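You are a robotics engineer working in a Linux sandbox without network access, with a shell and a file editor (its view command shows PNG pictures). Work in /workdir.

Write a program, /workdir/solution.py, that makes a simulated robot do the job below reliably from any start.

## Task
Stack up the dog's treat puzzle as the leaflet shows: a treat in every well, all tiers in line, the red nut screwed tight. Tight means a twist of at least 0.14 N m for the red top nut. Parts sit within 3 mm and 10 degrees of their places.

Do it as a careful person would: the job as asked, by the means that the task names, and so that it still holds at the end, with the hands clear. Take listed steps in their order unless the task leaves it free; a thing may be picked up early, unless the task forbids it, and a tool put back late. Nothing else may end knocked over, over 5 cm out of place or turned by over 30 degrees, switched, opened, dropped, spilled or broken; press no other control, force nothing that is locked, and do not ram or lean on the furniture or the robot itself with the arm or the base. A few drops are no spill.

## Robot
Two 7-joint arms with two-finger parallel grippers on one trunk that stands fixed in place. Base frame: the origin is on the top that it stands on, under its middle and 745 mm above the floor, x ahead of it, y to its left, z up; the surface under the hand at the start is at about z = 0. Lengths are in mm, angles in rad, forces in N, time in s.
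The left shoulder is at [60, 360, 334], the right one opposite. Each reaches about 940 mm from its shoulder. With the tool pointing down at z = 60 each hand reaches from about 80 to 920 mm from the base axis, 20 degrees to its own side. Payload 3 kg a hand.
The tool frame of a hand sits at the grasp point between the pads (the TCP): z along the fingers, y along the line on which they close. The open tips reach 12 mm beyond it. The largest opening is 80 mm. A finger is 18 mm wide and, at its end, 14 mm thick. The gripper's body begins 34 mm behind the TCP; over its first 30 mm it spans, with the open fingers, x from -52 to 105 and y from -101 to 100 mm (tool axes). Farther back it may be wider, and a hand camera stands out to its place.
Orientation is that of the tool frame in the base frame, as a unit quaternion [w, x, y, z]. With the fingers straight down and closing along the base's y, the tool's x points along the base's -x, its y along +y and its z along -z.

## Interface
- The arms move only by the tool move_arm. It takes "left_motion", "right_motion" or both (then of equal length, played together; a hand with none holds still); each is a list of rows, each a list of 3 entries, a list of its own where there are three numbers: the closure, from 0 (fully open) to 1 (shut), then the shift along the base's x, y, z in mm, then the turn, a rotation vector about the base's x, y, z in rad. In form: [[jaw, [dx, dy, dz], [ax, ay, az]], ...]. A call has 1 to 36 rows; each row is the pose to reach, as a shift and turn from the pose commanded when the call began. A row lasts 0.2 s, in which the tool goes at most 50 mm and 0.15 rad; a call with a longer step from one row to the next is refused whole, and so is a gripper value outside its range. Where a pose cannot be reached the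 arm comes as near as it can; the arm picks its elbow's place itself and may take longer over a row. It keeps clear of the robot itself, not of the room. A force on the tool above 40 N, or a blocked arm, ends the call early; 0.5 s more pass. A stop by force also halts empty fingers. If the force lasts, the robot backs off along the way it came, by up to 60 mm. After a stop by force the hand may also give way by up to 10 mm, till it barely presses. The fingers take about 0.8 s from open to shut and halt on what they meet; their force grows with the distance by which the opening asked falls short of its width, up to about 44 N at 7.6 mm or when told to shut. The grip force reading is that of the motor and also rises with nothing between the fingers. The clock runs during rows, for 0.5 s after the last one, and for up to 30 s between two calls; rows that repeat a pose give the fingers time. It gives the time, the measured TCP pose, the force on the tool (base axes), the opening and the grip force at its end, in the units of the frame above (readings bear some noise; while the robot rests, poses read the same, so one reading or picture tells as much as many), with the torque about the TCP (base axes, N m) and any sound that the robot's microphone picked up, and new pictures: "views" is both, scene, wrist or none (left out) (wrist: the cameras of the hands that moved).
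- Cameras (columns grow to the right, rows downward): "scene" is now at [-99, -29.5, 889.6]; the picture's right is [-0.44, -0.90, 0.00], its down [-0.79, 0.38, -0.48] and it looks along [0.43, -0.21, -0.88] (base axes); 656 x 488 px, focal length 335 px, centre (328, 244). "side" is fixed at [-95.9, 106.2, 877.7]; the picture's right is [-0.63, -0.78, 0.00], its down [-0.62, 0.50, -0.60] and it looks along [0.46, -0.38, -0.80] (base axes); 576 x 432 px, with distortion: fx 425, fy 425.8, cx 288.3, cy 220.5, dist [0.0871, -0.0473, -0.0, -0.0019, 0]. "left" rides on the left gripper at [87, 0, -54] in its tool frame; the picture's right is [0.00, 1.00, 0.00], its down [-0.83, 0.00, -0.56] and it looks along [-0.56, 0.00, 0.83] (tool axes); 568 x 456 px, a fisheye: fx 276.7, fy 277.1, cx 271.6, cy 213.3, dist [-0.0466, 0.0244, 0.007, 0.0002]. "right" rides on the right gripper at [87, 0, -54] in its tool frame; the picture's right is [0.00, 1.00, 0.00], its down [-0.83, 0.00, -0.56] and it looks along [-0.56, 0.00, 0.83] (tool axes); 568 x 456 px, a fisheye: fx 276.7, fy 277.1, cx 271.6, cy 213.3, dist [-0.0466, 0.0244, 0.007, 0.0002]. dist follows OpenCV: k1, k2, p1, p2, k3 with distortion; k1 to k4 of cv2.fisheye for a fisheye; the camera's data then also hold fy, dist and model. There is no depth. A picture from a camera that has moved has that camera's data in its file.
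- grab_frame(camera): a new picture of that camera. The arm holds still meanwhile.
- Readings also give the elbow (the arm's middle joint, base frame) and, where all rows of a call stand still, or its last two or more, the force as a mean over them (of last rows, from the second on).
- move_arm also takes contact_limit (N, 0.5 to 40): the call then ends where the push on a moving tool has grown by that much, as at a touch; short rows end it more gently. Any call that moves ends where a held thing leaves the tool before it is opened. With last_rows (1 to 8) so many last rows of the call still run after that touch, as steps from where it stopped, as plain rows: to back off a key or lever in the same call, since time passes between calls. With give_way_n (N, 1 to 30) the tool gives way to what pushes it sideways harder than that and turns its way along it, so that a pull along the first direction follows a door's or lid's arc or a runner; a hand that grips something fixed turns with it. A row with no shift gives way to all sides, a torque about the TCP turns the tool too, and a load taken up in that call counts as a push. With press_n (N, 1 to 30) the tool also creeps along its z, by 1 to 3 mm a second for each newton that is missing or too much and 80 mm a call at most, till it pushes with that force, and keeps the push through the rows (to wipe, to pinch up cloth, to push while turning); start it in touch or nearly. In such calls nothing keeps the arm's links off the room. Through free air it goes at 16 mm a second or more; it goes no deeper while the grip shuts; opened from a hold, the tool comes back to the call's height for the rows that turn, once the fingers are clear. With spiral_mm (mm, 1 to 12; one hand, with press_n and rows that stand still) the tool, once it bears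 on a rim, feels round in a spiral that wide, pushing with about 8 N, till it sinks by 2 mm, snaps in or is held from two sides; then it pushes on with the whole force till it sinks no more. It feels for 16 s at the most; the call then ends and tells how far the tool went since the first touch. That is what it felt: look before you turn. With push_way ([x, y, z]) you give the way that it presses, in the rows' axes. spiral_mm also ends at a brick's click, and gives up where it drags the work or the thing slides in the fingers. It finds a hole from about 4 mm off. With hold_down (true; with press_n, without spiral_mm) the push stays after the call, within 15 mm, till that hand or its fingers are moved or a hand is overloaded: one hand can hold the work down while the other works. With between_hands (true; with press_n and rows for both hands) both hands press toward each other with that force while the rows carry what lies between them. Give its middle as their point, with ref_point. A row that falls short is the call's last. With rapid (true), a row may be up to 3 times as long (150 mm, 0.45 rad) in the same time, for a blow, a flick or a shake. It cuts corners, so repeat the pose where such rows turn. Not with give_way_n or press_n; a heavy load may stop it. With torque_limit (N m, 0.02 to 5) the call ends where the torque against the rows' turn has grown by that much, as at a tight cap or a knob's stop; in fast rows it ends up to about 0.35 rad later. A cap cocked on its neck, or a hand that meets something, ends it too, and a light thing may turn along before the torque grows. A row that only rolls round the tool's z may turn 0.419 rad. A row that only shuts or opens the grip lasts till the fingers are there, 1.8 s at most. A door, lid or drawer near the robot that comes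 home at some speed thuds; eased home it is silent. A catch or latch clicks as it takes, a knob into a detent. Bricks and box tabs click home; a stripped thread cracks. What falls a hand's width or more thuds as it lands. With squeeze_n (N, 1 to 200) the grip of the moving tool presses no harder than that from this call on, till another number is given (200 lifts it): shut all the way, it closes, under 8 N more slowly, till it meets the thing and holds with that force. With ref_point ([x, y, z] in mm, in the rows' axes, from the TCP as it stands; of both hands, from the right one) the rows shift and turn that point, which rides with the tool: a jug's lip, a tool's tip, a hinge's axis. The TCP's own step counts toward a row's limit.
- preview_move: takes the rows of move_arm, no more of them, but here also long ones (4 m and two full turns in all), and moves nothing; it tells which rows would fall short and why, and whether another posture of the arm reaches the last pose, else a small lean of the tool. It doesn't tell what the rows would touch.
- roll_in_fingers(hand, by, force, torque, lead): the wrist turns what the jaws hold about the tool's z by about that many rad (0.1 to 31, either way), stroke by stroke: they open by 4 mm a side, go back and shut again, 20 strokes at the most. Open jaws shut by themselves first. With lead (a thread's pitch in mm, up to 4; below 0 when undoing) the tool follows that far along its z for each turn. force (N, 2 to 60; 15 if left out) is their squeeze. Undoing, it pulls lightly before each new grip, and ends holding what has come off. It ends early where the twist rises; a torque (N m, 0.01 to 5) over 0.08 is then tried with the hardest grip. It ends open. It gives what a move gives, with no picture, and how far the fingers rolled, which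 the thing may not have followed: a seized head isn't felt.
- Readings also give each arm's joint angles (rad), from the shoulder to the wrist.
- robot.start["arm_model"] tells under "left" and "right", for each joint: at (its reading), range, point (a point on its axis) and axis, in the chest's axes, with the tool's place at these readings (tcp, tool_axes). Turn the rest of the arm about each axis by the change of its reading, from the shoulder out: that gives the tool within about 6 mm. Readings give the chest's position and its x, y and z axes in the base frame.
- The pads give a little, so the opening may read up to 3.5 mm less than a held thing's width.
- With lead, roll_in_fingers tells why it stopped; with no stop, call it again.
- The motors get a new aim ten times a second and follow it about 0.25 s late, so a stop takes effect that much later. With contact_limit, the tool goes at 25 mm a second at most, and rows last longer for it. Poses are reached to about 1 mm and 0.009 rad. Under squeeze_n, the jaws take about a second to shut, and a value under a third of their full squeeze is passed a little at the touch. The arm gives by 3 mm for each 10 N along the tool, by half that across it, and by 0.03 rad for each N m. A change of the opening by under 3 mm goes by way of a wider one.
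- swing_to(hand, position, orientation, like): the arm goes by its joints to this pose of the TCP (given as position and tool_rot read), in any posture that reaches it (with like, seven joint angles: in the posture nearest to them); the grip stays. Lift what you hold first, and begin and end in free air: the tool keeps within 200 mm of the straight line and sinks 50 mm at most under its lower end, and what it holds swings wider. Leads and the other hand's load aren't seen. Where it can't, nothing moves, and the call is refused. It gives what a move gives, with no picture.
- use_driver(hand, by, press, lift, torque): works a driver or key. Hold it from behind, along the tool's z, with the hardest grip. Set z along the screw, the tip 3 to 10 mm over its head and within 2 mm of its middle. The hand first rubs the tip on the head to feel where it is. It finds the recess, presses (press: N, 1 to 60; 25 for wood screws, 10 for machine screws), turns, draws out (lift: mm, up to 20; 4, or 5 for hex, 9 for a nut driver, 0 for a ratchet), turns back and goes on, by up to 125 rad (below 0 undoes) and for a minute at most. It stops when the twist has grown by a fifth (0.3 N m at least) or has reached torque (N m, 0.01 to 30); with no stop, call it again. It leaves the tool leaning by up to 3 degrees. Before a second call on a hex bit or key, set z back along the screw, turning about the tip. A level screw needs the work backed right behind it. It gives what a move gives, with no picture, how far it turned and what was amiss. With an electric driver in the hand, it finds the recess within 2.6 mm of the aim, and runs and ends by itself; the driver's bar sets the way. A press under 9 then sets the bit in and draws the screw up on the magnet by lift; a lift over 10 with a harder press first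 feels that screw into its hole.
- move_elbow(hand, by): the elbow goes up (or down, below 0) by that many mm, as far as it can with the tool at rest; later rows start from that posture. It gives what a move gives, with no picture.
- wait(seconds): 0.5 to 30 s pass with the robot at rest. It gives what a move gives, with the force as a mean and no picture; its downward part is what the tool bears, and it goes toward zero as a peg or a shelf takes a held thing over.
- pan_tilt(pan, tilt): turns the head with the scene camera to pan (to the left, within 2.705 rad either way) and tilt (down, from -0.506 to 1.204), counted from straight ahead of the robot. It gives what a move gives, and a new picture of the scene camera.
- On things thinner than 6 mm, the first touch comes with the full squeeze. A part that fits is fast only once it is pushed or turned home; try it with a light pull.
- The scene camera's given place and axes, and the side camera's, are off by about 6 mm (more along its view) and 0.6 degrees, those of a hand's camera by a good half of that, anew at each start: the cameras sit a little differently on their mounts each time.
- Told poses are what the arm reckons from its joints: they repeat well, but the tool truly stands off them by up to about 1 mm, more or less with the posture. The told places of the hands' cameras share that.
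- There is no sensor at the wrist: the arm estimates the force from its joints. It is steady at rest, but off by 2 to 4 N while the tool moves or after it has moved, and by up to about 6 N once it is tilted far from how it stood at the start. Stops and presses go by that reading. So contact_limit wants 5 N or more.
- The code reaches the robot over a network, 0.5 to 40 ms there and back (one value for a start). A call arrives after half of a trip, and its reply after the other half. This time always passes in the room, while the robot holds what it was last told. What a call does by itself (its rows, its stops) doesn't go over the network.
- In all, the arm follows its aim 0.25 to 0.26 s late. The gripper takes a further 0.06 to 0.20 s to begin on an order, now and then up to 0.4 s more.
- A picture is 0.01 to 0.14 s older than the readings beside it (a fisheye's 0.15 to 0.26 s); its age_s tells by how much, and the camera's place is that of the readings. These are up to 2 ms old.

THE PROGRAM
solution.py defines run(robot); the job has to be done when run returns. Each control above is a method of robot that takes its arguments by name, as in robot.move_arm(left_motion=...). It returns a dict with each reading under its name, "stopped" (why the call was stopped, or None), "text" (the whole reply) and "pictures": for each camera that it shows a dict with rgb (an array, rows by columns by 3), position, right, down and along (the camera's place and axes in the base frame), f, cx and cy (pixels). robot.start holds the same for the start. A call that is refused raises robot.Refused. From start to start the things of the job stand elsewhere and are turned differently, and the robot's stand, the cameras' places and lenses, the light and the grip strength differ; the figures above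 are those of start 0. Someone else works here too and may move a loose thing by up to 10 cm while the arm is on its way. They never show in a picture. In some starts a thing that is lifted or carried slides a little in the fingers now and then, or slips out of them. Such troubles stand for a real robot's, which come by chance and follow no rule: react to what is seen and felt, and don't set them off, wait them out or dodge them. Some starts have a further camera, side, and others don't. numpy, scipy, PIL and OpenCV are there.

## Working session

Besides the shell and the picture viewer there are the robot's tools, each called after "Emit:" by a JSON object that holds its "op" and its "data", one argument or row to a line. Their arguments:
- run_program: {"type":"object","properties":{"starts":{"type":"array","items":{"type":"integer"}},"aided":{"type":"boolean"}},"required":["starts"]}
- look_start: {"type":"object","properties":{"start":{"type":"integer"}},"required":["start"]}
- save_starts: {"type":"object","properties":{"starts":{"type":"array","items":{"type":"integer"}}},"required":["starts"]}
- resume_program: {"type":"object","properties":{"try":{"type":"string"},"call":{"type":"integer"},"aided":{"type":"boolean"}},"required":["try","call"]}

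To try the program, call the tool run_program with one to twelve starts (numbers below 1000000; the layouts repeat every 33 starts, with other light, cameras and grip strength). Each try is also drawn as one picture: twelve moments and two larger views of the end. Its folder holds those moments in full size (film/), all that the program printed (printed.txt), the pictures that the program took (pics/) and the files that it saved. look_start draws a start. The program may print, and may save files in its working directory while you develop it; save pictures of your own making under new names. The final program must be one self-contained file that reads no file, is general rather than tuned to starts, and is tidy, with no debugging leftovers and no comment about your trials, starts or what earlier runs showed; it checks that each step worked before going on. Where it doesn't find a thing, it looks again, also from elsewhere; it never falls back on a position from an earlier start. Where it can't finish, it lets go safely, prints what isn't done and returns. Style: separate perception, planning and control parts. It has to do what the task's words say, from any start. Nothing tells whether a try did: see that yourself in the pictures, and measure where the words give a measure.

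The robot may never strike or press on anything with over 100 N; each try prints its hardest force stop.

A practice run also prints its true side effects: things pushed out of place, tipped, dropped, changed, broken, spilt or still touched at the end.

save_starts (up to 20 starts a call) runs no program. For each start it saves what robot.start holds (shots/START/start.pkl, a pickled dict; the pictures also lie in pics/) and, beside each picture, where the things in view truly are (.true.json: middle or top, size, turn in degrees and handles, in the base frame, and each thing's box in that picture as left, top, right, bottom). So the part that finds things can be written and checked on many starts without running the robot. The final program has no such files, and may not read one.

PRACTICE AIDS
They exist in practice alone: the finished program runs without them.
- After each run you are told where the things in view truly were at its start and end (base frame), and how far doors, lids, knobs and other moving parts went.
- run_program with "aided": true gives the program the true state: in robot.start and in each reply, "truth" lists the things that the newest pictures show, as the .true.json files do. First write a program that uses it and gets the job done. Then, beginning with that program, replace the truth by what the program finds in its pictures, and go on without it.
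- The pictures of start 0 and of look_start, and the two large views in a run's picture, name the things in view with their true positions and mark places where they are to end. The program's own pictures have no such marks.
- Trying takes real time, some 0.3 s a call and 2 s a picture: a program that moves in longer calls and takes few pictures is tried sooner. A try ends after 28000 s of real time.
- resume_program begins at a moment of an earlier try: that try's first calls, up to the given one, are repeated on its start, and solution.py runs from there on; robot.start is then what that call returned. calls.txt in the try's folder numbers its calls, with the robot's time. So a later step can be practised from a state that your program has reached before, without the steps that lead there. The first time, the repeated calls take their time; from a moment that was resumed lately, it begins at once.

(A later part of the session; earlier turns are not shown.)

```bash
cd /workdir && wc -l src/*.py && cat src/a_head.py
```

```text
  235 src/a_head.py
  441 src/b_see.py
  508 src/c_plan.py
 1184 total
"""Stacks the dog's treat puzzle on its base and screws the red nut tight.

Lengths are in mm and angles in rad. A pose is a 4 x 4 matrix, in the robot's base frame unless
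it says otherwise. The file has four parts: the things, perception, planning and control.
"""
from dataclasses import dataclass, field

import cv2
import numpy as np
from scipy.ndimage import gaussian_filter1d, maximum_filter
from scipy.spatial.distance import cdist
from scipy.spatial.transform import Rotation

HANDS = ("left", "right")
UP = np.array([0.0, 0.0, 1.0])
CAMERA_PLACE, CAMERA_AXIS = np.array([87.0, 0, -54]), np.array([-0.56, 0, 0.83])  # in the tool's frame


# ======================================================================================
# Geometry and the things of the job
# ======================================================================================

def frame(rotation=None, position=(0, 0, 0)):
    pose = np.eye(4)
    if rotation is not None:
        pose[:3, :3] = rotation
    pose[:3, 3] = position
    return pose


def shift(x=0.0, y=0.0, z=0.0):
    return frame(None, (x, y, z))


def turn(vector):
    return Rotation.from_rotvec(vector).as_matrix()


def turn_between(start, end):
    """The rotation vector, in base axes, that takes one pose's axes to another's."""
    return Rotation.from_matrix(end[:3, :3] @ start[:3, :3].T).as_rotvec()


def about_z(angle):
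    c, s, o = np.cos(angle), np.sin(angle), np.zeros(np.shape(angle))
    return np.stack([c, -s, o, s, c, o, o, o, o + 1], -1).reshape(np.shape(angle) + (3, 3))


def about_y(angle):
    c, s, o = np.cos(angle), np.sin(angle), np.zeros(np.shape(angle))
    return np.stack([c, o, s, o, o + 1, o, -s, o, c], -1).reshape(np.shape(angle) + (3, 3))


def level(x, y, z, yaw=0.0):
    return frame(about_z(yaw), (x, y, z))


def inverse(pose):
    return frame(pose[:3, :3].T, -pose[:3, :3].T @ pose[:3, 3])


def carry(pose, points):
    return np.asarray(points, float) @ pose[:3, :3].T + pose[:3, 3]


def unit(vectors):
    return vectors / np.maximum(np.linalg.norm(vectors, axis=-1, keepdims=True), 1e-9)


def yaw_of(pose):
    return np.arctan2(pose[1, 0], pose[0, 0])


def tilt_of(pose):
    return np.arccos(np.clip(pose[2, 2], -1, 1))


def apart(one, other):
    """The level distance between two poses."""
    return np.linalg.norm(one[:2, 3] - other[:2, 3])


def wrap(angle, period=2 * np.pi):
    return (angle + period / 2) % period - period / 2


@dataclass(frozen=True)
class Prism:
    """A slab with round corners, centred on its frame and long along x; a disc if half is 0."""
    half: float  # of the straight stretch along x
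    radius: float
    height: float
    openings: tuple = ()  # (x, radius) of the wells and holes in its top
    half_across: float = 0.0

    def outline(self, spacing):
        """Points round the outline at z = 0, and their outward normals."""
        count = 2 * max(4, round(np.pi * self.radius / spacing / 2))
        angles = (np.arange(count) + 0.5) * np.pi / count - np.pi / 2
        normals = [np.stack([np.cos(angles), np.sin(angles), 0 * angles], 1)]
        points = [normals[0] * self.radius + np.sign(normals[0]) * (self.half, self.half_across, 0)]
        for axis, half, beside in ((0, self.half, self.half_across), (1, self.half_across, self.half)):
            count = int(2 * half / spacing)
            along = half * (1 - (2 * np.arange(count) + 1) / max(count, 1))
            normals.append(np.tile(np.eye(3)[1 - axis], (count, 1)))
            points.append(np.outer(along, np.eye(3)[axis]) + normals[-1] * (beside + self.radius))
        points, normals = np.vstack(points), np.vstack(normals)
        return np.vstack([points, -points]), np.vstack([normals, -normals])

    def rims(self, spacing=6.0):
        points = self.outline(spacing)[0]
        return np.vstack([points + UP * self.height / 2, points - UP * self.height / 2])

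    def outside(self, points):
        """How far points in its frame lie outside the outline, seen along z."""
        x, y = np.abs(points[..., 0]) - self.half, np.abs(points[..., 1]) - self.half_across
        return np.hypot(np.maximum(x, 0), np.maximum(y, 0)) + np.minimum(np.maximum(x, y), 0) - self.radius

    def skin(self, spacing=6.0):
        """Points on the rims, round the waist and over both faces."""
        xs = np.arange(-self.half - self.radius, self.half + self.radius, spacing * 1.5)
        grid = np.array([(x, y, 0.0) for x in xs for y in xs])
        face = grid[self.outside(grid) < -2]
        lift = UP * self.height / 2
        return np.vstack([self.rims(spacing), self.outline(spacing)[0], face + lift, face - lift])


WELL_X, WELL_RADIUS, WELL_DEPTH, HOLE_RADIUS = 53.0, 18.0, 18.0, 6.5
WELLS = ((-WELL_X, WELL_RADIUS), (WELL_X, WELL_RADIUS))
TREAT = Prism(0, 12, 15)
TIER = Prism(53, 27, 22, WELLS + ((0, HOLE_RADIUS),))
COVER = Prism(53, 27, 14, ((0, HOLE_RADIUS),))
NUT = Prism(0, 18, 22.5)
NUT_PITCH = 1.25

# The base's frame lies in the middle of its underside.
PLATE = Prism(40, 60, 10)
BOSS = Prism(53, 27, 24, WELLS)
POST = Prism(0, 6, 79)
STUD = Prism(0, 4, 14)
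BOSS_TOP = PLATE.height + BOSS.height
POST_TOP = BOSS_TOP + POST.height + STUD.height
BASE = ((PLATE, shift(z=PLATE.height / 2)),
        (BOSS, shift(z=BOSS_TOP - BOSS.height / 2)),
        (POST, shift(z=BOSS_TOP + POST.height / 2)),
        (STUD, shift(z=POST_TOP - STUD.height / 2)))

# The board's frame lies in the middle of its top.
BOARD = Prism(310, 0, 10, half_across=155)

# The leaflet's frame lies in the middle of its lower edge, with y toward its back.
LEAFLET_WIDTH, LEAFLET_LEAN, LEAFLET_HEIGHT, LEAFLET_DEPTH = 420.0, 136.0, 265.0, 193.0
SHEET = Prism(LEAFLET_WIDTH / 2, 0, 1, half_across=np.hypot(LEAFLET_LEAN, LEAFLET_HEIGHT) / 2)
SHEET_PLACE = frame(turn((np.arctan2(LEAFLET_HEIGHT, LEAFLET_LEAN), 0, 0)),
                    (0, LEAFLET_LEAN / 2, LEAFLET_HEIGHT / 2))

SHAPES = {"treat": TREAT, "teal": TIER, "orange": TIER, "purple": TIER, "yellow": COVER, "red": NUT}
TITLES = {"treat": "treat", "teal": "teal tier", "orange": "orange tier", "purple": "purple tier",
          "yellow": "yellow cover", "red": "red nut"}


@dataclass(eq=False)
class Part:
    kind: str
    pose: np.ndarray
    seated: bool = False
    views: list = field(default_factory=list)  # the pictures that show it as it lies now

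    @property
    def shape(self):
        return SHAPES[self.kind]


@dataclass(frozen=True)
class Step:
    """One picture of the leaflet: a kind of part, and its middle in the base's frame."""
    kind: str
    x: float
    z: float


def leaflet_steps():
    steps, top = [], BOSS_TOP
    for kind in ("teal", "orange", "purple", "yellow"):
        steps += [Step("treat", x, top - WELL_DEPTH + TREAT.height / 2) for x in (-WELL_X, WELL_X)]
        steps.append(Step(kind, 0.0, top + SHAPES[kind].height / 2))
        top += SHAPES[kind].height
    return steps + [Step("red", 0.0, top + NUT.height / 2)]


@dataclass
class World:
    """What is known of the things on the table."""
    board: np.ndarray
    base: np.ndarray
    leaflet: np.ndarray
    parts: list = field(default_factory=list)

    def off_board(self, points):
        """How far points lie outside the board's outline; below 0 over it."""
        return BOARD.outside(carry(inverse(self.board), points))

    def ground(self, points, margin=0.0):
        return np.where(self.off_board(points) < margin, BOARD.height, 0.0)

    def seat(self, step):
        return self.base @ shift(step.x, 0, step.z)

    def loose(self, kind=None):
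        return [part for part in self.parts if not part.seated and kind in (None, part.kind)]


FINGER_REACH = 12.0
FULL_OPENING = 80.0
HAND_BOXES = np.array([  # lowest and highest corner, in the tool's frame
    [(-24, -102, -108), (24, 102, -34)],  # body
    [(-52, -17, -85), (-24, 17, -45)],  # plug
    [(68, -16, -90), (106, 16, -48)],  # camera
    [(24, -12, -110), (70, 12, -78)],  # its stalk
    [(-44, -44, -170), (44, 44, -104)],  # wrist
    [(-28, -100, -160), (28, 100, -104)],  # its handle and cable
], float)
BOX_CORNERS = np.array([(i, j, k) for i in (0, 1) for j in (0, 1) for k in (0, 1)])


def hand_boxes(opening):
    side = opening / 2
    fingers = [[(-9, side, -6), (9, side + 14.5, FINGER_REACH)],
               [(-11, side, -34), (11, side + 26, -6)]]
    mirrored = [[(low[0], -high[1], low[2]), (high[0], -low[1], high[2])] for low, high in fingers]
    return np.concatenate([fingers, mirrored, HAND_BOXES])


def box_corners(boxes):
    return np.stack([boxes[:, BOX_CORNERS[:, i], i] for i in range(3)], -1)
```

```bash
cd /workdir && cat src/b_see.py
```

```text
# ======================================================================================
# Perception
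# ======================================================================================

def ramp(values, low, high):
    return np.clip((values - low) / (high - low), 0, 1)


class Unknown:
    """A pose to be fitted, with a first belief: its spread in shift and turn along given axes."""

    def __init__(self, pose, spread, axes=None):
        self.pose, self.belief = pose.copy(), pose.copy()
        self.spread = np.asarray(spread, float)
        self.axes = np.eye(3) if axes is None else axes

    def prior(self):
        """The belief's information matrix, and the step that would lead back to it."""
        axes = np.kron(np.eye(2), self.axes)
        back = np.r_[self.belief[:3, 3] - self.pose[:3, 3], turn_between(self.pose, self.belief)]
        return axes @ np.diag(self.spread ** -2) @ axes.T, back

    def step(self, change):
        self.pose = frame(turn(change[3:]) @ self.pose[:3, :3], self.pose[:3, 3] + change[:3])


class Camera:
    """What is learned of one camera: how it really sits on its mount, and its white."""

    def __init__(self):
        self.mount = Unknown(np.eye(4), (3, 3, 5, 0.006, 0.006, 0.006))
        self.white = None


class View:
    """One picture with its geometry, and colour layers that run from 0 to 1."""
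    LENS_CIRCLE, HAND_ROW = 278, 378

    def __init__(self, picture, camera, tool=None, opening=None):
        self.rgb, self.camera, self.tool = np.asarray(picture["rgb"]), camera, tool
        axes = np.array([picture["right"], picture["down"], picture["along"]], float).T
        self.told = frame(Rotation.from_matrix(axes).as_matrix(), picture["position"])
        self.focal = np.array([picture["f"], picture.get("fy", picture["f"])])
        self.centre = np.array([picture["cx"], picture["cy"]])
        self.fisheye = picture["dist"] if picture.get("model") == "fisheye" else None
        self.sway = Unknown(np.eye(4), (0.4, 0.4, 0.4, 0.001, 0.001, 0.001))  # of the arm, off its readings
        self.white, self.opening, self.layers = camera.white, opening, {}
        self.mask_hand()

    def mask_hand(self):
        self.clear = np.zeros(self.rgb.shape[:2], np.uint8)
        self.clear[2:-2, 2:-2] = 1
        if self.tool is not None:
            rows, columns = np.indices(self.clear.shape)
            x, y = columns - self.centre[0], rows - self.centre[1]
            self.clear[(np.hypot(x, y) > self.LENS_CIRCLE) | (rows > self.HAND_ROW - x * x / 900)] = 0
            for corners in box_corners(hand_boxes(self.opening)[:4]):
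                self.blot(self.clear, carry(self.tool, corners))

    @property
    def pose(self):
        return self.told @ self.camera.mount.pose @ self.sway.pose

    def project(self, points):
        local = carry(inverse(self.pose), points)
        if self.fisheye is None:
            return local[..., :2] / np.maximum(local[..., 2:], 1.0) * self.focal + self.centre
        off_axis = np.maximum(np.hypot(local[..., 0], local[..., 1]), 1e-9)
        angle = np.arctan2(off_axis, local[..., 2])
        bent = angle * np.polyval([*self.fisheye[::-1], 1], np.minimum(angle, 1.3) ** 2)
        return local[..., :2] * (bent / off_axis)[..., None] * self.focal + self.centre

    def blot(self, mask, points):
        """Sets a mask to 0 over the outline of a convex thing."""
        pixels = np.clip(self.project(points), -5000, 5000).round().astype(np.int32)
        cv2.fillConvexPoly(mask, cv2.convexHull(pixels), 0)

    @staticmethod
    def read(image, pixels, smooth=True):
        flat = np.clip(pixels, -9, 9999).reshape(-1, pixels.shape[-2], 2).astype(np.float32)
        values = cv2.remap(image, flat, None, cv2.INTER_LINEAR if smooth else cv2.INTER_NEAREST)
        return values.reshape(pixels.shape[:-1] + image.shape[2:])

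    def sees(self, points):
        return self.read(self.clear, self.project(points), smooth=False) > 0

    def balance(self, board=None):
        """Takes white from the board, or else from what is brightest in the picture."""
        if board is None:
            colours = self.rgb[self.clear > 0][::7].astype(float)
        else:
            points = carry(board, np.mgrid[-295:296:8, -140:141:8, :1].reshape(3, -1).T)
            pixels = self.project(points)[self.sees(points)]
            count, _ = np.histogramdd(pixels, (36, 30), ((0, 660), (0, 490)))
            colours = self.read(self.rgb, pixels).astype(float) if (count > 0).sum() > 40 else np.zeros((0, 3))
        colours = colours[np.ptp(np.log(colours + 5), axis=1) < 0.4]
        if len(colours) > 30:
            brightness = colours.min(1)
            low, high = np.percentile(brightness, (70, 95) if board is None else (45, 90))
            self.white = self.camera.white = np.median(colours[(brightness >= low) & (brightness <= high)], 0)
            self.layers = {}

    def layer(self, name):
        if not self.layers:
            self.layers = colour_layers(self.rgb, self.white)
        return self.layers[name]


def colour_layers(rgb, white):
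    """How much each pixel looks like each thing. Wood, treats and the orange tier share their hue,
    and are told apart by how red they are for their brightness."""
    colour = rgb.astype(np.float32) / np.float32(white)
    logs = np.log(cv2.GaussianBlur(colour, (0, 0), 0.8) + 0.04)
    red, yellow, light = logs[..., 0] - logs[..., 1], logs[..., 1] - logs[..., 2], logs.mean(2)
    hue, strength = np.degrees(np.arctan2(yellow, red)), np.hypot(red, yellow)

    def hued(middle, width, least):
        return ramp(np.abs(wrap(hue - middle, 360)), width + 5, width - 5) * ramp(strength, 0.6 * least, 1.4 * least)

    over_wood = red - np.interp(light, (-1.5, -0.7, -0.3, 0.1), (0.36, 0.28, 0.21, 0.09))
    over_treat = red - np.interp(light, (-1.5, -0.8, -0.4, 0.0), (0.68, 0.50, 0.32, 0.10))
    warm = hued(47, 19, 0.25) * ramp(over_wood, 0.03, 0.19)
    grey = ramp(strength, 0.24, 0.12)
    layers = {
        "colour": colour, "light": light, "shade": -light,
        "teal": hued(180, 35, 0.25), "purple": hued(-60, 28, 0.18), "yellow": hued(84, 13, 0.5),
        "red": hued(6, 18, 0.5), "treat": warm, "orange": warm * ramp(over_treat, -0.12, 0.1),
        "wood": hued(55, 22, 0.2) * (1 - warm), "pale": grey * ramp(light, -1.0, -0.6),
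        "dark": ramp(strength, 0.4, 0.25) * ramp(light, -0.3, -0.8),
    }
    return {name: layer.astype(np.float32) for name, layer in layers.items()}


# ---- fitting outlines ----

class Body(Unknown):
    """A rigid thing to be fitted: (prism, its place in the thing, colour layer) for each piece."""

    def __init__(self, pieces, pose, spread, axes=None, views=None):
        super().__init__(pose, spread, axes)
        self.pieces, self.views = pieces, views
        self.quality, self.seen = 0.0, 0.0


def prism_edges(shape, pose, eye, layer, spacing):
    """(layer, points, tangents, outward directions) for the edges of a prism that an eye sees.
    Across each edge, going outward, the layer's value falls."""
    eye = carry(inverse(pose), eye)
    points, normals = shape.outline(spacing)
    tangents = np.cross(UP, normals)
    facing = ((eye - points) * normals).sum(1)
    edges = []
    for end in (1, -1):
        rim = points + UP * end * shape.height / 2
        face_seen = eye[2] * end > shape.height / 2
        outline = (facing > 0) != face_seen
        edges.append((layer, rim[outline], tangents[outline], normals[outline] + UP * end))
    if not shape.half and np.hypot(*eye[:2]) > shape.radius:
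        zs = np.arange(-shape.height / 2 + 1.5, shape.height / 2 - 1, spacing)
        for way in (1, -1):
            normal = about_z(np.arctan2(eye[1], eye[0]) + way * np.arccos(shape.radius / np.hypot(*eye[:2])))[:, 0]
            line = normal * shape.radius + np.outer(zs, UP)
            edges.append((layer, line, 0 * line + UP, 0 * line + normal))
    if eye[2] > shape.height / 2:
        for x, radius in shape.openings:
            ring, normals = Prism(0, radius, 0).outline(spacing)
            edges.append(("shade", ring + (x, 0, shape.height / 2), np.cross(UP, normals), normals))
    axes = pose[:3, :3].T
    return [(name, carry(pose, where), along @ axes, out @ axes) for name, where, along, out in edges if len(where)]


def find_edges(view, layer, points, tangents, outward, search):
    """Looks across predicted edges. For those in sight it gives the points, how the picture
    position answers to their shift, the distance to the edge found (px), and its strength."""
    both = view.project(points + np.vstack([np.zeros(3), np.eye(3)])[:, None] * 0.5)
    pixels, slopes = both[0], (both[1:] - both[0]).transpose(1, 2, 0) * 2
    along = unit(np.einsum("nij,nj->ni", slopes, tangents))
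    normals = along[:, ::-1] * (1, -1)
    answer = np.einsum("ni,nij->nj", normals, slopes)
    sign = np.where((answer * outward).sum(1) < 0, -1.0, 1.0)[:, None]
    normals, answer = normals * sign, answer * sign
    offsets = np.arange(-search - 3, search + 3.1, 0.5)
    lines = pixels[:, None] + offsets[:, None] * normals[:, None]
    clear = view.read(view.clear, lines, smooth=False) > 0
    seen = clear[:, np.abs(offsets) <= 2].all(1)
    if not seen.any():
        return points[:0], answer[:0], offsets[:0], offsets[:0]
    lines, clear = lines[seen], clear[seen]
    values = view.read(view.layer(layer), lines)
    fall = np.clip(np.roll(values, 5, 1) - np.roll(values, -5, 1), 0, 1)
    colours = np.sqrt(view.read(view.layer("colour"), lines))
    change = np.linalg.norm(gaussian_filter1d(colours, 1.8, axis=1, order=1), axis=2)
    score = change * np.minimum(fall, 0.4) * clear * (np.abs(offsets) <= search)
    best = np.clip((score / (1 + (offsets / search) ** 2)).argmax(1), 1, len(offsets) - 2)
    rows = np.arange(len(best))
    before, at, after = (change[rows, best + k] for k in (-1, 0, 1))
    nudge = np.clip((after - before) / np.maximum(2 * (2 * at - before - after), 1e-6), -1, 1) * 0.5
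    strength = ramp(fall[rows, best], 0.08, 0.35) * (score[rows, best] > 0)
    return points[seen], answer[seen], offsets[best] + nudge, strength


def fit(bodies, views, searches=(8, 5, 3, 2), cameras=False):
    """Moves bodies, and the cameras too if asked, till their edges lie on those in the pictures."""
    unknowns = list(bodies)
    if cameras:
        unknowns += [*{view.camera.mount for view in views}, *(view.sway for view in views)]
    slots = {unknown: slice(6 * k, 6 * k + 6) for k, unknown in enumerate(unknowns)}
    for search in searches:
        information, pull = np.zeros((6 * len(unknowns),) * 2), np.zeros(6 * len(unknowns))
        for body in bodies:
            agreeing = expected = seen = 0.0
            for view in body.views or views:
                eye = view.pose[:3, 3]
                spacing = max(2.0, np.linalg.norm(body.pose[:3, 3] - eye) / 85)
                for shape, place, layer in body.pieces:
                    wide = 3 if shape.half > 100 else 1
                    for name, *edge in prism_edges(shape, body.pose @ place, eye, layer, spacing * wide):
                        points, answer, distance, strength = find_edges(view, name, *edge, search)
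                        weight = strength / (1 + (distance / (0.2 + 0.3 * search)) ** 2) ** 1.5
                        rows = np.zeros((len(points), len(pull)))
                        rows[:, slots[body]] = np.c_[answer, np.cross(points - body.pose[:3, 3], answer)]
                        if cameras:
                            axes = view.told[:3, :3]
                            rows[:, slots[view.camera.mount]] = rows[:, slots[view.sway]] = -np.c_[
                                answer @ axes, np.cross(points - eye, answer) @ axes]
                        information += rows.T @ (rows * weight[:, None]) * 0.5
                        pull += rows.T @ (weight * distance) * 0.5
                        agreeing += (strength * np.exp(-(distance / 1.3) ** 2)).sum()
                        expected, seen = expected + len(edge[0]), seen + len(points)
            body.quality, body.seen = agreeing / max(seen, 12), seen / max(expected, 1)
        for unknown in unknowns:
            slot, (prior, back) = slots[unknown], unknown.prior()
            information[slot, slot] += prior
            pull[slot] += prior @ back
        change = np.linalg.solve(information, pull)
        for unknown in unknowns:
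            unknown.step(change[slots[unknown]])


LYING = (30, 30, 0.1, 0.001, 0.001, 0.5)  # the spread of a thing that lies flat on a known surface


def board_body(pose):
    return Body([(BOARD, shift(z=-BOARD.height / 2), "pale")], pose, LYING)


def leaflet_body(pose):
    return Body([(SHEET, SHEET_PLACE, "pale")], pose, LYING)


def base_body(pose, bare=True):
    wells = [(BOSS, BASE[1][1], "dark")] if bare else []
    return Body([(PLATE, BASE[0][1], "dark")] + wells, pose, LYING)


def part_body(kind, pose, spread=LYING, axes=None):
    return Body([(SHAPES[kind], np.eye(4), kind)], pose, spread, axes)


# ---- searching from above ----

class Plan:
    """A raster over the table, onto which pictures are laid as if seen from straight above."""

    def __init__(self, centre, reach, step):
        self.step = step
        offsets = np.arange(-reach, reach + step, step, dtype=float)
        xs, ys = np.meshgrid(centre[0] + offsets, centre[1] + offsets)
        self.points = np.stack([xs, ys, 0 * xs], -1)

    def lay(self, views, layer, heights, masks=None):
        """The mean of a layer over the views, at the given heights; near views count for more."""
        points = self.points + np.multiply.outer(heights, UP)
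        total, weights = 0.0, 1e-3
        for k, view in enumerate(views):
            pixels = view.project(points)
            weight = view.read(view.clear if masks is None else masks[k], pixels, smooth=False)
            weight = weight * (300 / np.linalg.norm(points - view.pose[:3, 3], axis=-1)) ** 3
            total, weights = total + weight * view.read(view.layer(layer), pixels), weights + weight
        return (total / weights).astype(np.float32)

    def match(self, image, zones, reach, yaws):
        """For each cell the best score of a pattern over the yaws, and that yaw. zones gives
        (weight, mask) pairs for points in the pattern's frame."""
        offsets = np.arange(-(reach // self.step), reach // self.step + 1) * self.step
        xs, ys = np.meshgrid(offsets, offsets)
        scores = []
        for yaw in yaws:
            local = np.stack([xs, ys, 0 * xs], -1) @ about_z(yaw)
            kernel = sum(weight * mask / mask.sum() for weight, mask in zones(local))
            scores.append(cv2.filter2D(image, -1, kernel.astype(np.float32), borderType=cv2.BORDER_CONSTANT))
        return np.max(scores, 0), np.asarray(yaws)[np.argmax(scores, 0)]

    def peaks(self, match, least, count=1):
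        """(score, level pose at z = 0) of the best matches."""
        score, yaw = match
        cells = np.argwhere((score == maximum_filter(score, int(22 / self.step) | 1)) & (score > least))
        cells = sorted(map(tuple, cells), key=lambda cell: -score[cell])[:count]
        return [(score[cell], level(*self.points[cell], yaw[cell])) for cell in cells]

    def find(self, image, shape, ring, least, count=1, allowed=True):
        """Where an image is high inside a shape's outline and low in a ring round it."""
        def zones(local):
            outside = shape.outside(local)
            return (1, outside < -1), (-1, (outside > 4) & (outside < 4 + ring))

        reach = np.hypot(shape.half, shape.half_across) + shape.radius + ring + 4
        turns = int(np.clip(shape.half / 1.7, 1, 60))
        score, yaw = self.match(image, zones, reach, np.arange(turns) * np.pi / turns)
        return self.peaks((score * allowed, yaw), least, count)


def find_stage(view):
    """The board, the base and the leaflet, roughly, from a picture of the head camera; or None."""
    view.balance()
    eye, axis = view.pose[:3, 3], view.pose[:3, 2]
    plan = Plan(eye + axis * min(eye[2] / max(-axis[2], 0.1), 1100), 750, 5)

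    def laid(layer):
        return plan.lay([view], layer, BOARD.height)

    found = plan.find(laid("pale") - 1.5 * laid("wood"), BOARD, 22, 0.8)
    if not found:
        return None
    board = shift(z=BOARD.height) @ found[0][1]
    view.balance(board)
    off_board = BOARD.outside(carry(inverse(board), plan.points))
    bases = plan.find(plan.lay([view], "dark", BOARD.height + 15), PLATE, 20, 0.4, allowed=off_board < -45)

    def lower_edge(local):
        x, y = np.abs(local[..., 0]) - LEAFLET_WIDTH / 2, local[..., 1]
        return ((1, (x < -5) & (y > 4) & (y < 40)), (-1, (x < 0) & (y < -2) & (y > -20)),
                *[(-0.5, (x > 12) & (x < 40) & (np.abs(y - 2) < 14) & (local[..., 0] * side > 0)) for side in (1, -1)])

    paper = (plan.lay([view], "pale", 0.0) - plan.lay([view], "wood", 0.0)) * (off_board > 4)
    facing = np.arctan2(axis[1], axis[0]) - np.pi / 2
    edges = plan.match(paper, lower_edge, 260, facing + np.radians(np.arange(-100, 101, 2)))
    leaflets = [(score + 2 * printed(view, pose), pose) for score, pose in plan.peaks(edges, 1.0, 60)]
    if not bases or not leaflets:
        return None
    return World(board, shift(z=BOARD.height) @ bases[0][1], max(leaflets, key=lambda pair: pair[0])[1])


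def printed(view, leaflet):
    """How much of the sheet's face is covered with print, if the leaflet stands at this pose."""
    patch = np.mgrid[-45:46:6, -35:36:6, :1].reshape(3, -1).T
    middles = np.mgrid[-150:151:100, -100:61:80, :1].reshape(3, -1).T
    points = carry(leaflet @ SHEET_PLACE, middles[:, None] + patch)
    light = view.read(view.layer("light"), view.project(points))
    return ramp(np.median(np.abs(np.diff(light)), axis=1), 0.01, 0.05).mean()


def settle_stage(world, views):
    """Fits the board, the base and the leaflet in the hands' pictures, and with them how the
    cameras sit. Returns whether the base was found."""
    for view in views:
        view.balance(world.board)
    board, base, leaflet = board_body(world.board), base_body(world.base), leaflet_body(world.leaflet)
    fit([board, base, leaflet], views, (30, 22, 15, 10, 7))
    world.board, world.base, world.leaflet = board.pose, base.pose, leaflet.pose
    parts = [part_body(part.kind, part.pose, spread_of(part.pose))
             for part in find_parts(world, views) if part.shape.half]
    fit([board, base, *parts], views, (7, 5, 4, 3, 2, 2), cameras=True)
    fit([leaflet], views)
    for view in views:
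        view.mask_hand()
    world.board, world.base, world.leaflet = board.pose, base.pose, leaflet.pose
    return base.quality > 0.3


def spread_of(pose):
    return LYING if tilt_of(pose) < 0.02 else (30, 30, 3, 0.1, 0.1, 0.5)


def open_ground(world, view, robot_balls=()):
    """A mask of the pixels in which a loose part may show."""
    mask = view.clear.copy()
    view.blot(mask, carry(world.leaflet @ SHEET_PLACE, SHEET.rims(20)))
    for part in world.parts:
        if part.seated:
            view.blot(mask, carry(part.pose, part.shape.rims() * 1.08))
    return mask


def lowered(world, shape, pose):
    """The pose moved up or down till the part rests on the board or the table."""
    skin = carry(pose, shape.skin(3))
    return shift(z=-(skin[:, 2] - world.ground(skin)).min()) @ pose


def examine(world, kind, guess, views):
    """The best fit of a part near a guess: flat, leaning on the board's edge or on its side."""
    shape = SHAPES[kind]
    x, y = guess[:2, 3]
    outline = carry(guess, shape.outline(4)[0])
    on_board = world.off_board(outline) < 0
    tries = []
    for height in {BOARD.height * on_board.any(), BOARD.height * (world.off_board(guess[:3, 3]) < 6)}:
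        tries.append((0.08, part_body(kind, level(x, y, height + shape.height / 2, yaw_of(guess)))))
    if np.abs(world.off_board(outline)).min() < 8:
        middle, steps = guess[:3, 3], np.eye(3)[:2]
        outward = unit(np.r_[world.off_board(middle + steps) - world.off_board(middle - steps), 0])
        for angle in (0.12, 0.28) if shape.half else (0.42, 0.6):
            pose = frame(turn(np.cross(UP, outward) * angle) @ about_z(yaw_of(guess)), (x, y, 0))
            spread = (30, 30, 3, 0.1, 0.1, 0.5) if shape.half else (30, 30, 1, 0.08, 0.03, 0.5)
            axes = np.stack([np.cross(UP, outward), -outward, UP], 1)
            tries.append((0.0, part_body(kind, lowered(world, shape, pose), spread, axes)))
    if not shape.half:
        for yaw in np.arange(6) * np.pi / 6:
            pose = frame(about_z(yaw) @ about_y(np.pi / 2), (x, y, world.ground(guess[:3, 3]) + shape.radius))
            tries.append((0.0, part_body(kind, pose)))
    for _, body in tries:
        fit([body], views, (9, 6, 4, 3, 2) if shape.half else (6, 4, 3, 2))
    return max(tries, key=lambda pair: pair[1].quality * (1 + pair[0]))[1]


def find_parts(world, views, kinds=("teal", "orange", "purple", "yellow", "red", "treat")):
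    """The loose parts that these pictures show."""
    plan = Plan(world.board[:2, 3], 560, 2.5)
    masks = [open_ground(world, view) for view in views]
    ground = world.ground(plan.points)
    found = []
    for kind in kinds:
        shape = SHAPES[kind]
        wanted = sum(step.kind == kind for step in leaflet_steps())
        wanted -= sum(part.kind == kind for part in world.parts if part.seated)
        image = plan.lay(views, kind, ground + shape.height * 0.65, masks)
        free = np.ones(image.shape, bool)
        for part in found + [part for part in world.loose() if part.kind not in kinds]:
            free &= part.shape.outside(carry(inverse(part.pose), plan.points)) > 5
        bodies = [examine(world, kind, guess, views)
                  for _, guess in plan.find(image, shape, 8, 0.2, 2 * wanted, free)]
        for body in sorted(bodies, key=lambda body: -body.quality):
            alone = all(apart(body.pose, part.pose) > 14 for part in found)
            if wanted and alone and body.quality > 0.3:
                found.append(Part(kind, body.pose, views=list(views)))
                found[-1].quality = body.quality
                wanted -= 1
    return found
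```

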